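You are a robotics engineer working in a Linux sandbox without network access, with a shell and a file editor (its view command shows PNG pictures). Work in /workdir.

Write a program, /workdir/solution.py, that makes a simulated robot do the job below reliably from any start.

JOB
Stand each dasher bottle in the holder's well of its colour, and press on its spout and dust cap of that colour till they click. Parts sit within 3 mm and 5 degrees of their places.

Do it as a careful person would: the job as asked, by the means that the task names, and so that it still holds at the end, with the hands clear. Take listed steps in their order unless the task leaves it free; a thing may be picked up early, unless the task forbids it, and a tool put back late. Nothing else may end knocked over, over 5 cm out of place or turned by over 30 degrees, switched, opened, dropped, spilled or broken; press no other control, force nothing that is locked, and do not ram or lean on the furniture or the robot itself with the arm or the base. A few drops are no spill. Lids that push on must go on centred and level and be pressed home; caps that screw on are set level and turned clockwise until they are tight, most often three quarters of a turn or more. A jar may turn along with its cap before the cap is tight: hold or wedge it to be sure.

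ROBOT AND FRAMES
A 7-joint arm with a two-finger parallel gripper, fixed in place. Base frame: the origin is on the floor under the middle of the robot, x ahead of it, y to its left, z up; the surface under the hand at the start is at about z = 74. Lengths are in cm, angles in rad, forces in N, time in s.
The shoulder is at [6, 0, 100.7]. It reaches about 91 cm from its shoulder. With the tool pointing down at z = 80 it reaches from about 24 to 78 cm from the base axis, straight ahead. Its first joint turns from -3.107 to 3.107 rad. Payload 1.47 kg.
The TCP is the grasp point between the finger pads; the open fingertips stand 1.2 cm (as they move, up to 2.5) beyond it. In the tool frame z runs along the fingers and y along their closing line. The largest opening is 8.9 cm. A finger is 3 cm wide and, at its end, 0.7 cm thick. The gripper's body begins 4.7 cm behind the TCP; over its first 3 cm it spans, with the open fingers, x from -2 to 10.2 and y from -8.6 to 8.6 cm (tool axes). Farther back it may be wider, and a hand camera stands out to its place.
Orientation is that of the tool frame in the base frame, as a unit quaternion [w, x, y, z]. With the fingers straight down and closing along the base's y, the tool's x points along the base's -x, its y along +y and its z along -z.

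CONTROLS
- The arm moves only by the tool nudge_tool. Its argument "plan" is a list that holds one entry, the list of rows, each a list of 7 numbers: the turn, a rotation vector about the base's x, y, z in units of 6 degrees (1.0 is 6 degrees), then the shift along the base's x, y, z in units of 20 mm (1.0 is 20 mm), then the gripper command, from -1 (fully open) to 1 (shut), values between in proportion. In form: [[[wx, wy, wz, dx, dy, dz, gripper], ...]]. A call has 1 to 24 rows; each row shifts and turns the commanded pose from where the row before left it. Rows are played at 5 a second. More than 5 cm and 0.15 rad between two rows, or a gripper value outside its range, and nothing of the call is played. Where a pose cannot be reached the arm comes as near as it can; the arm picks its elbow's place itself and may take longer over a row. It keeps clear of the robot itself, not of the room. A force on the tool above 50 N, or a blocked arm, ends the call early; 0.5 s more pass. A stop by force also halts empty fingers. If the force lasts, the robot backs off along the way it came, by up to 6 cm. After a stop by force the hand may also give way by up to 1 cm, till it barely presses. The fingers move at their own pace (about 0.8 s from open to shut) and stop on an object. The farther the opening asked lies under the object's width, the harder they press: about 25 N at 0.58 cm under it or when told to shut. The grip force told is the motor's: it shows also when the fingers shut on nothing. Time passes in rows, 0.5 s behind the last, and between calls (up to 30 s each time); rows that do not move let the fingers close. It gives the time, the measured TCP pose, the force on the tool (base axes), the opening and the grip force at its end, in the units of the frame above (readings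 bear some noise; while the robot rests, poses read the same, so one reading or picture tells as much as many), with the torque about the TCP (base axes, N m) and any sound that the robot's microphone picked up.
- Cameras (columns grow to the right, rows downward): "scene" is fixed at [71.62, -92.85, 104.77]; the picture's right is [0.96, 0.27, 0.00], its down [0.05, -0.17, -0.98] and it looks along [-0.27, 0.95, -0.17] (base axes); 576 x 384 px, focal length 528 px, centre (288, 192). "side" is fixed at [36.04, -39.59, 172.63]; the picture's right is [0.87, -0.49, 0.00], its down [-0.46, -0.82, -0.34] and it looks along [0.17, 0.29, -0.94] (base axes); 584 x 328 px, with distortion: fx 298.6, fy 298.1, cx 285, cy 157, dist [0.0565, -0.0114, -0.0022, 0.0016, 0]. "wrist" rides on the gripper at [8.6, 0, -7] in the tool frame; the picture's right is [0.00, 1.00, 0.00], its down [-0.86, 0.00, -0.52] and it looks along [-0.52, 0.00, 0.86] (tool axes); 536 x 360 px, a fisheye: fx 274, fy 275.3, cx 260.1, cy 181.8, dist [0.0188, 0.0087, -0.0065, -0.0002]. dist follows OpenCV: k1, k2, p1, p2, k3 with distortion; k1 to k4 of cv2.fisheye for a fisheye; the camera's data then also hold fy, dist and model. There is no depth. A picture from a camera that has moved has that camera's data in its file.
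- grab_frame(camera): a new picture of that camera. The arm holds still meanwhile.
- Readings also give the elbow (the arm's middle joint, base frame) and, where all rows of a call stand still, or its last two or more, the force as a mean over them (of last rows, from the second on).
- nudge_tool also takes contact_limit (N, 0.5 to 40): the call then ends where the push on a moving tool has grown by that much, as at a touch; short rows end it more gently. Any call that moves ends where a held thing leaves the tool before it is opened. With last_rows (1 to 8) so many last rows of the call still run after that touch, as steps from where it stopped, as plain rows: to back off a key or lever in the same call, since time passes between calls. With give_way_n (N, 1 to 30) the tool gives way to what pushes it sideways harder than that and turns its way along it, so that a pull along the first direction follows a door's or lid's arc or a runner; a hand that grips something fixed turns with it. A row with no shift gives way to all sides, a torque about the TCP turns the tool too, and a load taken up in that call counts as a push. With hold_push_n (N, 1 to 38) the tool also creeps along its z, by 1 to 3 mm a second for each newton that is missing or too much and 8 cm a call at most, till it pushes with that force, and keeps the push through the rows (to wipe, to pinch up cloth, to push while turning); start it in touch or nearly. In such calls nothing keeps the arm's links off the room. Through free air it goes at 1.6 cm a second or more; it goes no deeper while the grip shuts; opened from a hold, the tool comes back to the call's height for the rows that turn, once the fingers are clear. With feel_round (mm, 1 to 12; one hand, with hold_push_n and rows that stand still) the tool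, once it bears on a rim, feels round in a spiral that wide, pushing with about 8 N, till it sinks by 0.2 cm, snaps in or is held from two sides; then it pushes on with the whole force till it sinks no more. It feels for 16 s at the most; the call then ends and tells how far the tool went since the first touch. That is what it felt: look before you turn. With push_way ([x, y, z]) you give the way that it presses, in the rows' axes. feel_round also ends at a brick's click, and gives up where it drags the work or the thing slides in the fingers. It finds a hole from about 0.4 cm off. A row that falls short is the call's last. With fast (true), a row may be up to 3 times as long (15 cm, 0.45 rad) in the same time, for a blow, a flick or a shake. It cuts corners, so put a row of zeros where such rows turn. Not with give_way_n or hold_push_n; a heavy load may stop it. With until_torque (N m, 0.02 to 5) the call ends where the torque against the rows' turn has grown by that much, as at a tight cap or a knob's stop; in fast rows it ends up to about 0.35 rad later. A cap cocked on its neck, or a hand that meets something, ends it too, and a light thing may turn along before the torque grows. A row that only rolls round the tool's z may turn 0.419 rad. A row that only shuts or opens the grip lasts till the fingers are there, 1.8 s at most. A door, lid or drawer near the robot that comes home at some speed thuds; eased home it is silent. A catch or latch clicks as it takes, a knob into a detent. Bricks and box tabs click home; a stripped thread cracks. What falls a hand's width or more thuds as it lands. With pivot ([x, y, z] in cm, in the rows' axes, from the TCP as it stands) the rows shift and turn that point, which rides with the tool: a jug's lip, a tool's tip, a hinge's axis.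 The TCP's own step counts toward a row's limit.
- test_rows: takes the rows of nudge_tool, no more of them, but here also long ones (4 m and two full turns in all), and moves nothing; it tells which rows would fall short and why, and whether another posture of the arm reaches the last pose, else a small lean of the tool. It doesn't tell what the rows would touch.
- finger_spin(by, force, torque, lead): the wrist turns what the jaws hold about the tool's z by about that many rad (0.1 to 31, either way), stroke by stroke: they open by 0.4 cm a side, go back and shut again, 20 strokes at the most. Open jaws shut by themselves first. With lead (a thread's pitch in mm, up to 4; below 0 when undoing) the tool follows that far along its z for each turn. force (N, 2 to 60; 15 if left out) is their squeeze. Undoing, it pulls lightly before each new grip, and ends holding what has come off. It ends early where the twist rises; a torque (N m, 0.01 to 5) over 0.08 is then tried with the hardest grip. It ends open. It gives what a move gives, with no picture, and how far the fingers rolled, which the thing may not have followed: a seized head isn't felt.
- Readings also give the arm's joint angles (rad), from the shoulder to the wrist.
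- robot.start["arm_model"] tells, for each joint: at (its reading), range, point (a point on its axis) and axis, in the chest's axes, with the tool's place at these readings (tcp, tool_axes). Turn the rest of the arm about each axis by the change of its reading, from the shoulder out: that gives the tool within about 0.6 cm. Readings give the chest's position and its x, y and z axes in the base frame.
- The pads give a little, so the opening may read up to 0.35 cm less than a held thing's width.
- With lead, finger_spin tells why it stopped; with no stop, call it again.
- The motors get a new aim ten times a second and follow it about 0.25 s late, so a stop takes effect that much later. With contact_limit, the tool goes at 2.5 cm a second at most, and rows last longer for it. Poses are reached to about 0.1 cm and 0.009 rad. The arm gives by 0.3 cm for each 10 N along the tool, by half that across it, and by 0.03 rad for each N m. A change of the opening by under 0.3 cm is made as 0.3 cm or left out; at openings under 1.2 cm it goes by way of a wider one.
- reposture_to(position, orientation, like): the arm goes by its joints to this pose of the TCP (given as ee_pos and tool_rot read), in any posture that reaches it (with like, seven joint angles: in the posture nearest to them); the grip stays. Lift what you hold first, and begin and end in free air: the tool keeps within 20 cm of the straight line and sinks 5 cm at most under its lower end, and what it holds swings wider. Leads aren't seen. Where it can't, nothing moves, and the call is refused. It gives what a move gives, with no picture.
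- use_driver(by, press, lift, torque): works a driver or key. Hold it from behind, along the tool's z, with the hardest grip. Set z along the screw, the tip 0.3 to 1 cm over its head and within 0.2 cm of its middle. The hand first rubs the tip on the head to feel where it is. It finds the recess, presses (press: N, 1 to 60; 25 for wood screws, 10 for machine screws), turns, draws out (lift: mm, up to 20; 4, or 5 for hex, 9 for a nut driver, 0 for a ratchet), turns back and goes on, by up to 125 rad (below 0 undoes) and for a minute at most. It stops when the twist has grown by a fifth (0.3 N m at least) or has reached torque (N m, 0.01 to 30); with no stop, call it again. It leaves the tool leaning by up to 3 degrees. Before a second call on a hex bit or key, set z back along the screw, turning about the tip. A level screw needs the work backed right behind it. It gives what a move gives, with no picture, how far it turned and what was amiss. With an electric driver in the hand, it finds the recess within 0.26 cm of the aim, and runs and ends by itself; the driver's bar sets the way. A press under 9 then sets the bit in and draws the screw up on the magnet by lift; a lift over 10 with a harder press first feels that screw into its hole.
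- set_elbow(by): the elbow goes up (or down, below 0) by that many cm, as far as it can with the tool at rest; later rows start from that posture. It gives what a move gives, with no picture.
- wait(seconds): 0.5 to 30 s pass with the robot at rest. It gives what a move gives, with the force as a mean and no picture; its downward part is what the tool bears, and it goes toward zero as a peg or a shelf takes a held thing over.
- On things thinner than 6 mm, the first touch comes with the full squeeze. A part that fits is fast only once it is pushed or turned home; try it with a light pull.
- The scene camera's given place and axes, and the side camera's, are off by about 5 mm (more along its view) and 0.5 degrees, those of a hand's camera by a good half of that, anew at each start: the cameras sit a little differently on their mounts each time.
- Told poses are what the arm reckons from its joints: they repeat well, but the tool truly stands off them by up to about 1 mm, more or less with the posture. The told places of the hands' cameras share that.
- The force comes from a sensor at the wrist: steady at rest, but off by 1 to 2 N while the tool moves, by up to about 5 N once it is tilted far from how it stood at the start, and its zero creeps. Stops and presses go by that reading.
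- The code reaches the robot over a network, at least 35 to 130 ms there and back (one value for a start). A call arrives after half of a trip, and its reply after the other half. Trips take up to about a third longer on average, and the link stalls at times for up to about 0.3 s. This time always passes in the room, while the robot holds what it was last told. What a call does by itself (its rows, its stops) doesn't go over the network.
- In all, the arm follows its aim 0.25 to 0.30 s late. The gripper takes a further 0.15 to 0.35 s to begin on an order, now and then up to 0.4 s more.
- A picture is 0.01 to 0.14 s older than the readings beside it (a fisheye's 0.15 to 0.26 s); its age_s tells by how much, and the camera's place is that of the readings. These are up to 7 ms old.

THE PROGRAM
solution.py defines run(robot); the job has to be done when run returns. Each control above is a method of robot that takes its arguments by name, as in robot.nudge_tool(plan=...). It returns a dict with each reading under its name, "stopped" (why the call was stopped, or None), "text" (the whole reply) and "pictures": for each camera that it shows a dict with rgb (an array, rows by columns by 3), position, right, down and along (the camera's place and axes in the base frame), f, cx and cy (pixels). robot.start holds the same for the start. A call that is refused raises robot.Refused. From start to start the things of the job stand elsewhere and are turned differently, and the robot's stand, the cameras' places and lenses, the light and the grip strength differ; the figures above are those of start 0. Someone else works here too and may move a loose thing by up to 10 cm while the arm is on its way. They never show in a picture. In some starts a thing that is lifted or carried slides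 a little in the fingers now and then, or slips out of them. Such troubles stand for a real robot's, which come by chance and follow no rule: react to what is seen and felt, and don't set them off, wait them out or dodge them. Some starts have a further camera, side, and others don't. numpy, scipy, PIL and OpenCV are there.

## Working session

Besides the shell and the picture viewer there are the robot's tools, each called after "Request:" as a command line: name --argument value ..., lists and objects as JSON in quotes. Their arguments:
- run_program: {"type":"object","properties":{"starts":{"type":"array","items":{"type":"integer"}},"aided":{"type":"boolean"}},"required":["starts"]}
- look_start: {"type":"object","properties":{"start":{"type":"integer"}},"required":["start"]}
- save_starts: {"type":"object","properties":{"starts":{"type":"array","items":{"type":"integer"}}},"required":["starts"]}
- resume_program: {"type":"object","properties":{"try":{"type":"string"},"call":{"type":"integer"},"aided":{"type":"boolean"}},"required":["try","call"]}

Start 0 reads:
time: 0.0
ee_pos: [41.7, -0.68, 109.1]
tool_rot: [0.0, 0.0, 1.0, -0.001]
wrist_force: [0.0, 0.0, 0.0]
ft_torque: [0.0, 0.0, 0.0]
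opening: 8.88
finger_force: 0.1
joint angles: [1.326, -0.819, -0.853, 2.037, -0.588, 1.695, -2.56]
elbow: [5.2, -19.39, 123.2]
chest position: [-0.02, -0.0, 100.7]
chest axes: [[1.0, 0.0002, 0.0], [-0.0002, 1.0, 0.0], [0.0, 0.0, 1.0]]
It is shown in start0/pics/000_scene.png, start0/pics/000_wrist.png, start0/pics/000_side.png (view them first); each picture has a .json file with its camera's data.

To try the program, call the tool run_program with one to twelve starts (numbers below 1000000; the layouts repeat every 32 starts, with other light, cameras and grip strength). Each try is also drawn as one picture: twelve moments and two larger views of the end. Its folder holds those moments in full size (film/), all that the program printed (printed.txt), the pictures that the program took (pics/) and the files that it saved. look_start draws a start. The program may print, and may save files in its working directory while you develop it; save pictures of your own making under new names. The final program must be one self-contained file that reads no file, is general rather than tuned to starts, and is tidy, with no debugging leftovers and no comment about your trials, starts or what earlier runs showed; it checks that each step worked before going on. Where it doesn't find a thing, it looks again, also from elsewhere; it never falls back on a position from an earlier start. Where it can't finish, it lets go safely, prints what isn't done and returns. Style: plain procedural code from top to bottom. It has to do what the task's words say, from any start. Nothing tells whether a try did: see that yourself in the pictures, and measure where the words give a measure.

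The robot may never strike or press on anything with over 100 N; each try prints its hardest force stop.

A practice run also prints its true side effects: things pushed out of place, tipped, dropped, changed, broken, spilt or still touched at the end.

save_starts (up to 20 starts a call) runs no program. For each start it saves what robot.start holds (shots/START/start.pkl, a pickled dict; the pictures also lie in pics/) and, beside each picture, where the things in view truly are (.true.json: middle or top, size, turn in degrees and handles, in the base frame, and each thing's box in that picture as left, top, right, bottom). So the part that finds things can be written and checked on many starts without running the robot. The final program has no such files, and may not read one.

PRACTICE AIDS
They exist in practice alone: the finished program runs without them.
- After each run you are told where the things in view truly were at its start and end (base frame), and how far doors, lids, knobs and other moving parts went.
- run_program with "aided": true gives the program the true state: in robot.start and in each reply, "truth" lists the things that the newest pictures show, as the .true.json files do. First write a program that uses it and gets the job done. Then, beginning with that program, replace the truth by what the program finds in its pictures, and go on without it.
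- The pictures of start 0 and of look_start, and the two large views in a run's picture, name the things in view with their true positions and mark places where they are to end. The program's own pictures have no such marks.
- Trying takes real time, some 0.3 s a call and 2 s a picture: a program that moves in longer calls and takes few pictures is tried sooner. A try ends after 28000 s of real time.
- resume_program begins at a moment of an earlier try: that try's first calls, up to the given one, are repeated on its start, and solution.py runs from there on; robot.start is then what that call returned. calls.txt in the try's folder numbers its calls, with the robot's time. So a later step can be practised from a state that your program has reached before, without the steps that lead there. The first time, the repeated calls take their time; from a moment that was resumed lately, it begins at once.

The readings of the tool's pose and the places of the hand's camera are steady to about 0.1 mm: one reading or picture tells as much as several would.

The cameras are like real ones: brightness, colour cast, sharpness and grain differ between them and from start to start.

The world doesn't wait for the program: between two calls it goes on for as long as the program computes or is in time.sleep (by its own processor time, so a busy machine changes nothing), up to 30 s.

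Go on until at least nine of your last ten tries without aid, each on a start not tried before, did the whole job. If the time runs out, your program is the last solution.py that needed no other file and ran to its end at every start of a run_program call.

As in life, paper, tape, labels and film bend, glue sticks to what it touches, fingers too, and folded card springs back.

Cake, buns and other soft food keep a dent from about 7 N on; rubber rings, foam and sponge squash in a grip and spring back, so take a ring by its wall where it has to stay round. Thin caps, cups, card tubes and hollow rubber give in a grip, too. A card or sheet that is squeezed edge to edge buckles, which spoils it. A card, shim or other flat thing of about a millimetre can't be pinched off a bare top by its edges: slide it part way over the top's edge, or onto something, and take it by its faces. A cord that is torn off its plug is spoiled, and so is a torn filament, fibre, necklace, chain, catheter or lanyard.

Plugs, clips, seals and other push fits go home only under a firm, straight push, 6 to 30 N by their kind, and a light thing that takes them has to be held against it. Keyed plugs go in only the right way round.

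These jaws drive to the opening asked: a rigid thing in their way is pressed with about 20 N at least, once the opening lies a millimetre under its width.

```bash
cd /workdir; ls -laR . | head -50; for f in start0/pics/*.json; do echo $f; cat $f; echo; done; nproc; free -g; python3 -c "import cv2, scipy, numpy, sys; print(cv2.__version__, scipy.__version__, numpy.__version__, sys.version)"
```

```text
.:
total 16
drwxr-xr-x  4 agent agent 4096 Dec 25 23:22 .
drwxr-xr-x 22 root  root  4096 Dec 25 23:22 ..
drwxr-xr-x  2 agent agent 4096 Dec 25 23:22 pics
drwxr-xr-x  3 agent agent 4096 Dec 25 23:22 start0

./pics:
total 8
drwxr-xr-x 2 agent agent 4096 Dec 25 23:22 .
drwxr-xr-x 4 agent agent 4096 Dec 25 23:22 ..

./start0:
total 12
drwxr-xr-x 3 agent agent 4096 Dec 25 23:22 .
drwxr-xr-x 4 agent agent 4096 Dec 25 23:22 ..
drwxr-xr-x 2 agent agent 4096 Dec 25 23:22 pics

./start0/pics:
total 868
drwxr-xr-x 2 agent agent   4096 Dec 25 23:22 .
drwxr-xr-x 3 agent agent   4096 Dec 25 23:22 ..
-rw-r--r-- 1 agent agent    196 Jan  1  1970 000_scene.json
-rw-r--r-- 1 agent agent 297490 Jan  1  1970 000_scene.png
-rw-r--r-- 1 agent agent    275 Jan  1  1970 000_side.json
-rw-r--r-- 1 agent agent 260335 Jan  1  1970 000_side.png
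-rw-r--r-- 1 agent agent    271 Jan  1  1970 000_wrist.json
-rw-r--r-- 1 agent agent 306852 Jan  1  1970 000_wrist.png
start0/pics/000_scene.json
{"position": [71.62, -92.85, 104.77], "right": [0.9626, 0.2708, 0.0], "down": [0.0472, -0.1676, -0.9847], "along": [-0.2666, 0.9479, -0.1742], "f": 527.5, "cx": 288.0, "cy": 192.0, "age_s": 0.076}
start0/pics/000_side.json
{"position": [36.04, -39.59, 172.63], "right": [0.8718, -0.4898, 0.0], "down": [-0.461, -0.8206, -0.3378], "along": [0.1655, 0.2945, -0.9412], "f": 298.6, "cx": 285.0, "cy": 157.0, "fy": 298.1, "dist": [0.0565, -0.0114, -0.0022, 0.0016, 0], "model": "radial", "age_s": 0.061}
start0/pics/000_wrist.json
{"position": [33.08, -0.62, 116.08], "right": [-0.0001, 1.0, 0.0007], "down": [0.8562, -0.0002, 0.5167], "along": [0.5167, 0.0006, -0.8562], "f": 274.0, "cx": 260.1, "cy": 181.8, "fy": 275.3, "dist": [0.0188, 0.0087, -0.0065, -0.0002], "model": "fisheye", "age_s": 0.228}
2
               total        used        free      shared  buff/cache   available
Mem:               3           0           3           0           0           3
Swap:              0           0           0
4.12.0 1.16.1 2.3.5 3.13.15 (main, Aug  5 2026, 12:25:43) [GCC 15.3.0]
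```

View /workdir/start0/pics/000_scene.png

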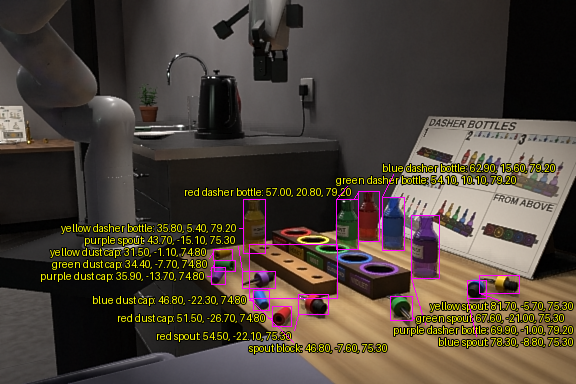

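View /workdir/start0/pics/000_wrist.png

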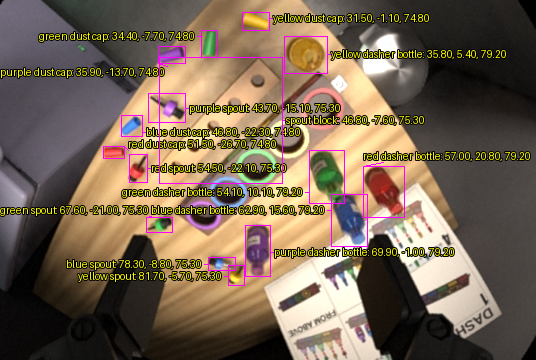

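View /workdir/start0/pics/000_side.png

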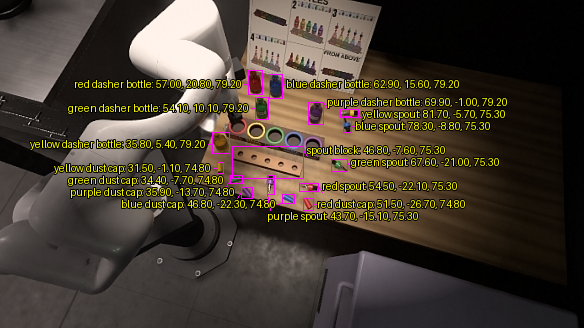

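Request:
save_starts --starts '[0,1,2,3,4,5,6,7,8,9,10,11,12,13,14,15]'

```text
shots/0: start.pkl, pics/000_scene.true.json, pics/000_wrist.true.json, pics/000_side.true.json
shots/1: start.pkl, pics/000_scene.true.json, pics/000_wrist.true.json, pics/000_side.true.json
shots/2: start.pkl, pics/000_scene.true.json, pics/000_wrist.true.json, pics/000_side.true.json
shots/3: start.pkl, pics/000_scene.true.json, pics/000_wrist.true.json, pics/000_side.true.json
shots/4: start.pkl, pics/000_scene.true.json, pics/000_wrist.true.json, pics/000_side.true.json
shots/5: start.pkl, pics/000_scene.true.json, pics/000_wrist.true.json, pics/000_side.true.json
shots/6: start.pkl, pics/000_scene.true.json, pics/000_wrist.true.json, pics/000_side.true.json
shots/7: start.pkl, pics/000_scene.true.json, pics/000_wrist.true.json, pics/000_side.true.json
shots/8: start.pkl, pics/000_scene.true.json, pics/000_wrist.true.json, pics/000_side.true.json
shots/9: start.pkl, pics/000_scene.true.json, pics/000_wrist.true.json, pics/000_side.true.json
shots/10: start.pkl, pics/000_scene.true.json, pics/000_wrist.true.json, pics/000_side.true.json
shots/11: start.pkl, pics/000_scene.true.json, pics/000_wrist.true.json, pics/000_side.true.json
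shots/12: start.pkl, pics/000_scene.true.json, pics/000_wrist.true.json, pics/000_side.true.json
shots/13: start.pkl, pics/000_scene.true.json, pics/000_wrist.true.json, pics/000_side.true.json
shots/14: start.pkl, pics/000_scene.true.json, pics/000_wrist.true.json, pics/000_side.true.json
shots/15: start.pkl, pics/000_scene.true.json, pics/000_wrist.true.json, pics/000_side.true.json
```

```bash
cd /workdir; ls -R shots/0; cat shots/0/pics/000_wrist.true.json; echo; python3 -c "
import pickle
s=pickle.load(open('shots/0/start.pkl','rb'))
for k,v in s.items():
    if k=='pictures':
        for c,p in v.items(): print(c,{a:(b if a!='rgb' else b.shape) for a,b in p.items()})
    else: print(k,':',v)
"
```

```text
shots/0:
pics
start.pkl

shots/0/pics:
000_scene.json
000_scene.png
000_scene.true.json
000_side.json
000_side.png
000_side.true.json
000_wrist.json
000_wrist.png
000_wrist.true.json
{"time_s": 0.0, "things": [{"name": "red dasher bottle", "centre": [57.0, 20.8, 79.2], "size": [4.4, 4.4, 10.5], "yaw": 177.0, "tilt": 0, "foot_top_z": [74.0, 84.5], "box": [363, 166, 404, 217]}, {"name": "yellow dasher bottle", "centre": [35.8, 5.4, 79.2], "size": [4.4, 4.4, 10.5], "yaw": 53.0, "tilt": 0, "foot_top_z": [74.0, 84.5], "box": [284, 36, 327, 73]}, {"name": "green dasher bottle", "centre": [54.1, 10.1, 79.2], "size": [4.4, 4.4, 10.5], "yaw": -30.0, "tilt": 0, "foot_top_z": [74.0, 84.5], "box": [309, 150, 344, 203]}, {"name": "blue dasher bottle", "centre": [62.9, 15.6, 79.2], "size": [4.4, 4.4, 10.5], "yaw": -136.0, "tilt": 0, "foot_top_z": [74.0, 84.5], "box": [331, 194, 367, 246]}, {"name": "purple dasher bottle", "centre": [69.9, -1.0, 79.2], "size": [4.4, 4.4, 10.5], "yaw": -55.0, "tilt": 0, "foot_top_z": [74.0, 84.5], "box": [245, 225, 270, 276]}, {"name": "red spout",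 "centre": [54.5, -22.1, 75.3], "size": [2.6, 2.6, 6.1], "yaw": -137.0, "tilt": 91, "foot_top_z": [73.7, 76.8], "box": [129, 154, 147, 182]}, {"name": "red dust cap", "centre": [51.5, -26.7, 74.8], "size": [1.9, 1.9, 3.6], "yaw": 88.0, "tilt": 94, "foot_top_z": [73.8, 75.9], "box": [103, 146, 124, 158]}, {"name": "yellow spout", "centre": [81.7, -5.7, 75.3], "size": [2.6, 2.6, 6.1], "yaw": -121.0, "tilt": 91, "foot_top_z": [73.4, 77.2], "box": [228, 265, 244, 285]}, {"name": "yellow dust cap", "centre": [31.5, -1.1, 74.8], "size": [1.9, 1.9, 3.6], "yaw": 70.0, "tilt": 94, "foot_top_z": [73.8, 75.9], "box": [242, 12, 269, 30]}, {"name": "green spout", "centre": [67.6, -21.0, 75.3], "size": [2.6, 2.6, 6.1], "yaw": -148.0, "tilt": 91, "foot_top_z": [73.7, 76.8], "box": [146, 217, 172, 232]}, {"name": "green dust cap", "centre": [34.4, -7.7, 74.8], "size": [1.9, 1.9, 3.6], "yaw": 170.0, "tilt": 94, "foot_top_z": [73.8, 75.9], "box": [201, 30, 217, 57]}, {"name": "blue spout", "centre": [78.3, -8.8, 75.3], "size": [2.6, 2.6, 6.1], "yaw": -8.0, "tilt": 91, "foot_top_z": [73.7, 76.8], "box": [208, 257, 235, 270]}, {"name": "blue dust cap", "centre": [46.8, -22.3, 74.8], "size": [1.9, 1.9, 3.6], "yaw": -58.0, "tilt": 94, "foot_top_z": [73.8, 75.9], "box": [121, 115, 142, 136]}, {"name": "purple spout", "centre": [43.7, -15.1, 75.3], "size": [2.6, 2.6, 6.1], "yaw": 154.0, "tilt": 91, "foot_top_z": [73.7, 76.8], "box": [148, 93, 185, 122]}, {"name": "purple dust cap", "centre": [35.9, -13.7, 74.8], "size": [1.9, 1.9, 3.6], "yaw": -78.0, "tilt": 94, "foot_top_z": [73.8, 75.9], "box": [158, 46, 185, 63]}, {"name": "spout block", "centre": [46.8, -7.6, 75.3], "size": [24.0, 4.5, 2.6], "yaw": -45.0, "tilt": 0, "foot_top_z": [74.0, 76.6], "box": [159, 57, 282, 183]}]}
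stopped : None
text : time: 0.0
ee_pos: [41.7, -0.68, 109.1]
tool_rot: [0.0, 0.0, 1.0, -0.001]
wrist_force: [0.0, 0.0, 0.0]
ft_torque: [0.0, 0.0, 0.0]
opening: 8.88
finger_force: 0.1
joint angles: [1.326, -0.819, -0.853, 2.037, -0.588, 1.695, -2.56]
elbow: [5.2, -19.39, 123.2]
chest position: [-0.02, -0.0, 100.7]
chest axes: [[1.0, 0.0002, 0.0], [-0.0002, 1.0, 0.0], [0.0, 0.0, 1.0]]
time : 0.0
ee_pos : [41.7, -0.68, 109.1]
tool_rot : [0.0, 0.0, 1.0, -0.001]
wrist_force : [0.0, 0.0, 0.0]
ft_torque : [0.0, 0.0, 0.0]
opening : 8.88
finger_force : 0.1
joint angles : [1.326, -0.819, -0.853, 2.037, -0.588, 1.695, -2.56]
elbow : [5.2, -19.39, 123.2]
chest position : [-0.02, -0.0, 100.7]
chest axes : [[1.0, 0.0002, 0.0], [-0.0002, 1.0, 0.0], [0.0, 0.0, 1.0]]
scene {'position': array([ 71.62, -92.85, 104.77]), 'right': array([0.9626, 0.2708, 0.    ]), 'down': array([ 0.0472, -0.1676, -0.9847]), 'along': array([-0.2666,  0.9479, -0.1742]), 'f': 527.5, 'cx': 288.0, 'cy': 192.0, 'age_s': 0.076, 'rgb': (384, 576, 3)}
wrist {'position': array([ 33.08,  -0.62, 116.08]), 'right': array([-1.e-04,  1.e+00,  7.e-04]), 'down': array([ 8.562e-01, -2.000e-04,  5.167e-01]), 'along': array([ 5.167e-01,  6.000e-04, -8.562e-01]), 'f': 274.0, 'cx': 260.1, 'cy': 181.8, 'fy': 275.3, 'dist': array([ 0.0188,  0.0087, -0.0065, -0.0002]), 'model': 'fisheye', 'age_s': 0.228, 'rgb': (360, 536, 3)}
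side {'position': array([ 36.04, -39.59, 172.63]), 'right': array([ 0.8718, -0.4898,  0.    ]), 'down': array([-0.461 , -0.8206, -0.3378]), 'along': array([ 0.1655,  0.2945, -0.9412]), 'f': 298.6, 'cx': 285.0, 'cy': 157.0, 'fy': 298.1, 'dist': array([ 0.0565, -0.0114, -0.0022,  0.0016,  0.    ]), 'model': 'radial', 'age_s': 0.061, 'rgb': (328, 584, 3)}
arm_model : {'at': [1.32645, -0.81873, -0.85399, 2.03697, -0.58853, 1.69384, -2.56075], 'range': [[-3.05433, 3.05433], [-2.02458, 2.05949], [-3.05433, 3.05433], [-0.05236, 3.15905], [-3.05433, 3.05433], [-1.65806, 3.10669], [-3.05433, 3.05433]], 'point': [[6.0, 0.0, 0.0], [6.0, 0.0, 0.0], [0.82, -20.76, 20.01], [5.23, -19.43, 22.53], [35.36, -4.81, 33.1], [35.36, -4.81, 33.1], [41.71, -0.65, 23.39]], 'axis': [[0.0, 0.0, 1.0], [-0.9703, 0.242, 0.0], [-0.1767, -0.7086, 0.6831], [-0.5129, 0.6587, 0.5506], [0.8299, 0.5446, 0.1216], [-0.5486, 0.8361, -0.0005], [-0.0007, -0.001, -1.0]], 'slides': [False, False, False, False, False, False, False], 'tcp': [41.69, -0.66, 8.41], 'tool_axes': [[-1.0, 0.0002, 0.0007], [0.0002, 1.0, -0.001], [-0.0007, -0.001, -1.0]]}
```

Request:
save_starts --starts '[16,17,18,19]'

```text
shots/16: start.pkl, pics/000_scene.true.json, pics/000_wrist.true.json, pics/000_side.true.json
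shots/17: start.pkl, pics/000_scene.true.json, pics/000_wrist.true.json, pics/000_side.true.json
shots/18: start.pkl, pics/000_scene.true.json, pics/000_wrist.true.json, pics/000_side.true.json
shots/19: start.pkl, pics/000_scene.true.json, pics/000_wrist.true.json, pics/000_side.true.json
```

```bash
cd /workdir; mkdir -p v; cat > up.py <<'E'
import sys,cv2
# usage: up.py in out scale [x0 y0 x1 y1]
a=sys.argv
im=cv2.imread(a[1]); s=float(a[3])
if len(a)>4:
    x0,y0,x1,y1=map(int,a[4:8]); im=im[y0:y1,x0:x1]
cv2.imwrite(a[2],cv2.resize(im,None,fx=s,fy=s,interpolation=cv2.INTER_CUBIC))
E
python3 up.py shots/0/pics/000_scene.png v/a.png 3.5 190 100 576 350; python3 up.py shots/0/pics/000_wrist.png v/b.png 2.7
```

```text
(no output)
```

View /workdir/v/a.png

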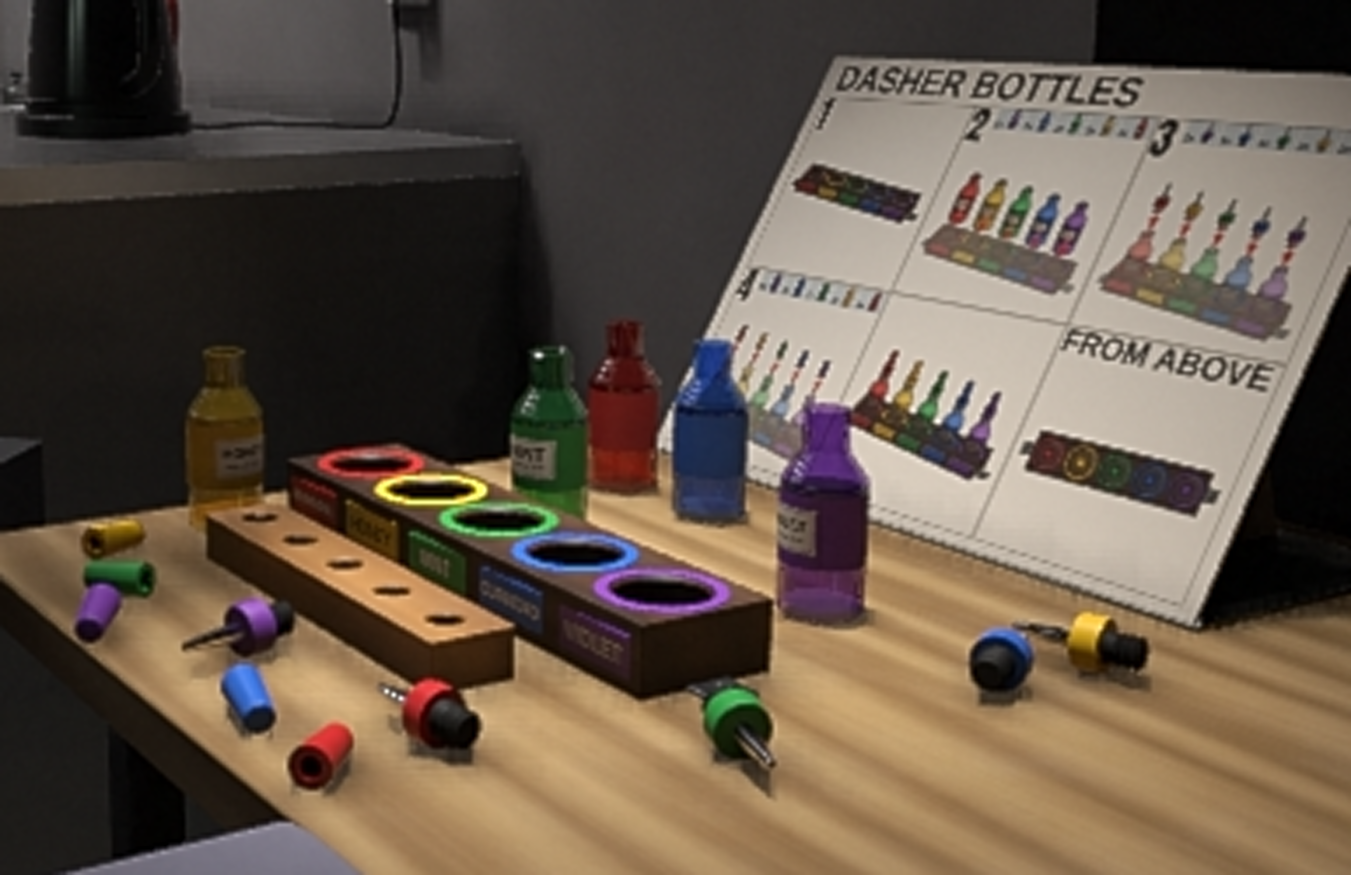

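View /workdir/v/b.png

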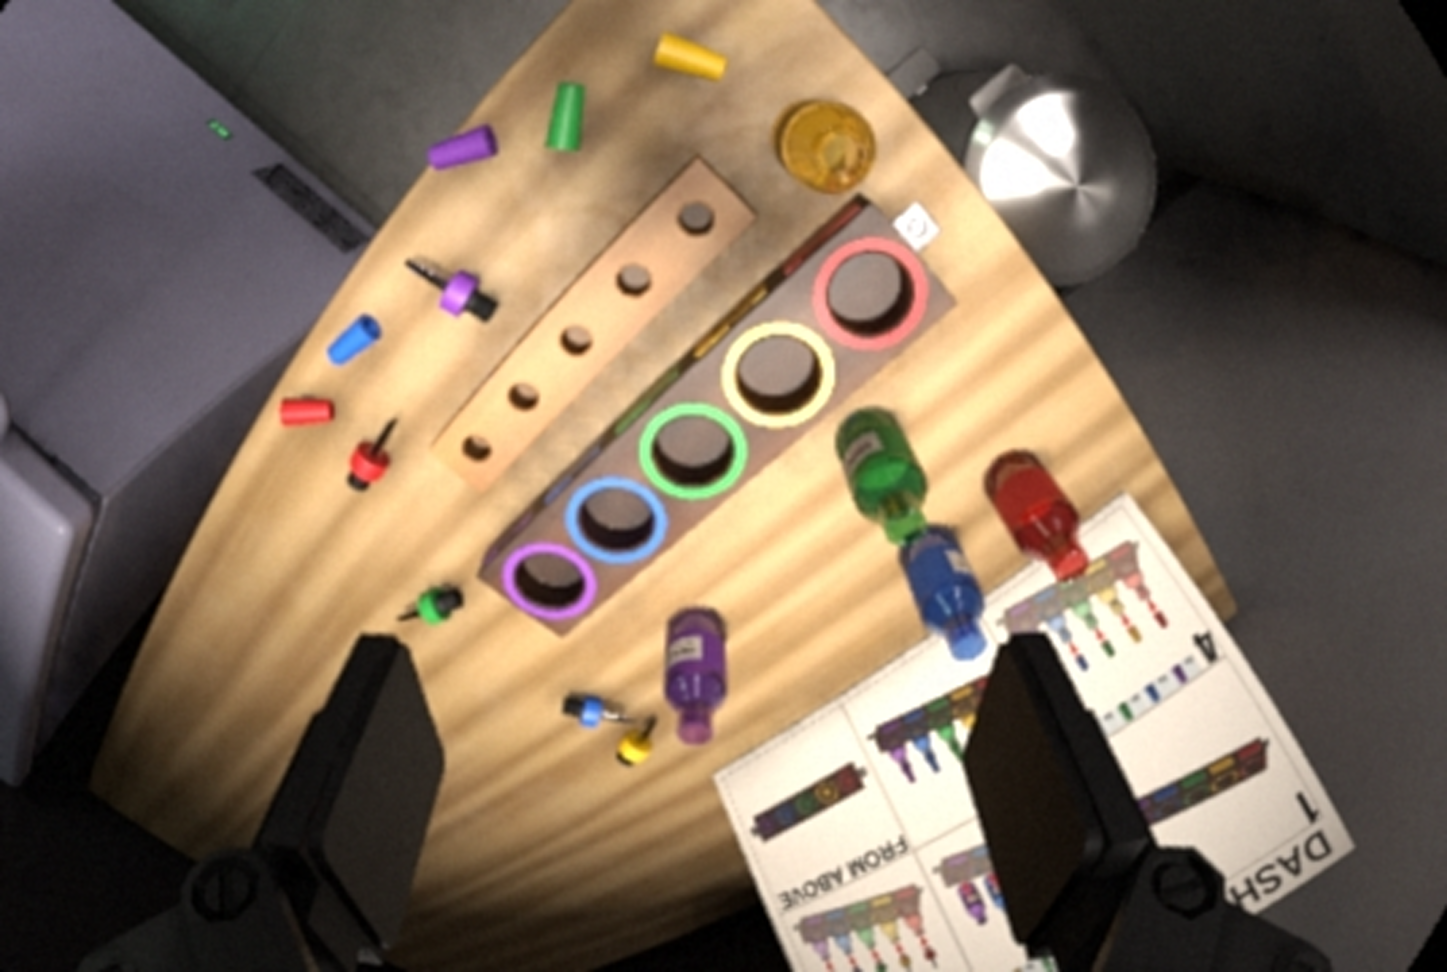

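```bash
cd /workdir; cat > mont.py <<'E'
import sys,cv2,numpy as np
def mont(files,cols,out,scale=1.0,labels=None):
    ims=[cv2.imread(f) if isinstance(f,str) else f for f in files]
    h=max(i.shape[0] for i in ims); w=max(i.shape[1] for i in ims)
    rows=(len(ims)+cols-1)//cols
    M=np.zeros((rows*h,cols*w,3),np.uint8)
    for k,i in enumerate(ims):
        i=i.copy()
        if labels: cv2.putText(i,str(labels[k]),(5,18),0,0.6,(0,255,255),2)
        M[k//cols*h:k//cols*h+i.shape[0],k%cols*w:k%cols*w+i.shape[1]]=i
    if scale!=1: M=cv2.resize(M,None,fx=scale,fy=scale,interpolation=cv2.INTER_CUBIC if scale>1 else cv2.INTER_AREA)
    cv2.imwrite(out,M)
if __name__=='__main__':
    mont(sys.argv[4:],int(sys.argv[2]),sys.argv[1],float(sys.argv[3]),[f.split('/')[-1][:-4] for f in sys.argv[4:]])
E
python3 -c "
from mont import mont
mont([f'shots/{i}/pics/000_wrist.png' for i in range(1,10)],3,'v/a.png',1,list(range(1,10)))
mont([f'shots/{i}/pics/000_scene.png' for i in range(1,10)],3,'v/b.png',1,list(range(1,10)))
"
python3 - <<'E'
import json,pickle
for i in range(20):
    th={}
    for c in ['scene','wrist','side']:
        try:
            for t in json.load(open(f'/workdir/shots/{i}/pics/000_{c}.true.json'))['things']: th[t['name']]=t
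        except Exception as e: print('no',c)
    s=pickle.load(open(f'/workdir/shots/{i}/start.pkl','rb'))
    print(i,len(th),s['ee_pos'],s['chest position'],list(s['pictures']),s['pictures']['wrist']['rgb'].shape,s['pictures']['wrist']['f'], 'block',th['spout block']['centre'],th['spout block']['yaw'],th['spout block']['size'])
    for k in ['bottle','spout','cap']:
        print('   ',k,[(t['centre'],t['tilt']) for n,t in th.items() if n.endswith(k)], {tuple(t['size']) for n,t in th.items() if n.endswith(k)})
E
```

```text
0 16 [41.7, -0.68, 109.1] [-0.02, -0.0, 100.7] ['scene', 'wrist', 'side'] (360, 536, 3) 274.0 block [46.8, -7.6, 75.3] -45.0 [24.0, 4.5, 2.6]
    bottle [([57.0, 20.8, 79.2], 0), ([35.8, 5.4, 79.2], 0), ([54.1, 10.1, 79.2], 0), ([62.9, 15.6, 79.2], 0), ([69.9, -1.0, 79.2], 0)] {(4.4, 4.4, 10.5)}
    spout [([54.5, -22.1, 75.3], 91), ([81.7, -5.7, 75.3], 91), ([67.6, -21.0, 75.3], 91), ([78.3, -8.8, 75.3], 91), ([43.7, -15.1, 75.3], 91)] {(2.6, 2.6, 6.1)}
    cap [([51.5, -26.7, 74.8], 94), ([31.5, -1.1, 74.8], 94), ([34.4, -7.7, 74.8], 94), ([46.8, -22.3, 74.8], 94), ([35.9, -13.7, 74.8], 94)] {(1.9, 1.9, 3.6)}
1 16 [44.35, 29.73, 103.89] [0.0, 0.0, 100.72] ['scene', 'wrist', 'side'] (360, 536, 3) 274.0 block [32.7, 34.8, 75.3] -45.0 [24.0, 4.5, 2.6]
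    bottle [([51.7, 43.4, 79.2], 0), ([38.7, 62.5, 79.2], 0), ([56.4, 30.3, 79.2], 0), ([61.7, 39.2, 79.2], 0), ([36.4, 21.0, 79.2], 0)] {(4.4, 4.4, 10.5)}
    spout [([43.9, 58.9, 75.3], 91), ([52.8, 25.0, 75.3], 91), ([36.5, 54.7, 75.3], 91), ([47.3, 53.0, 75.3], 91), ([44.5, 36.0, 78.1], 0)] {(2.6, 2.6, 6.1)}
    cap [([42.7, 48.7, 74.8], 94), ([17.1, 42.5, 74.8], 94), ([26.2, 33.1, 74.8], 94), ([44.3, 17.7, 74.8], 94), ([22.0, 47.6, 74.8], 94)] {(1.9, 1.9, 3.6)}
2 16 [43.02, 25.66, 108.56] [0.01, 0.02, 100.72] ['scene', 'wrist', 'side'] (360, 536, 3) 274.0 block [46.8, -0.6, 75.3] -45.0 [24.0, 4.5, 2.6]
    bottle [([47.4, 21.9, 79.2], 0), ([70.0, 1.1, 79.2], 0), ([78.1, 7.0, 79.2], 0), ([62.0, 10.6, 79.2], 0), ([59.7, 22.4, 79.2], 0)] {(4.4, 4.4, 10.5)}
    spout [([52.1, 26.7, 75.3], 91), ([45.4, -10.7, 75.3], 91), ([73.1, 11.5, 75.3], 91), ([31.4, 0.5, 75.3], 91), ([57.1, -20.7, 75.3], 91)] {(2.6, 2.6, 6.1)}
    cap [([40.9, -4.4, 74.8], 94), ([32.9, 11.7, 74.8], 94), ([74.2, -8.5, 74.8], 94), ([56.5, 16.5, 74.8], 94), ([26.7, 5.9, 74.8], 94)] {(1.9, 1.9, 3.6)}Traceback (most recent call last):
  File "<stdin>", line 9, in <module>
KeyError: 'spout block'
```

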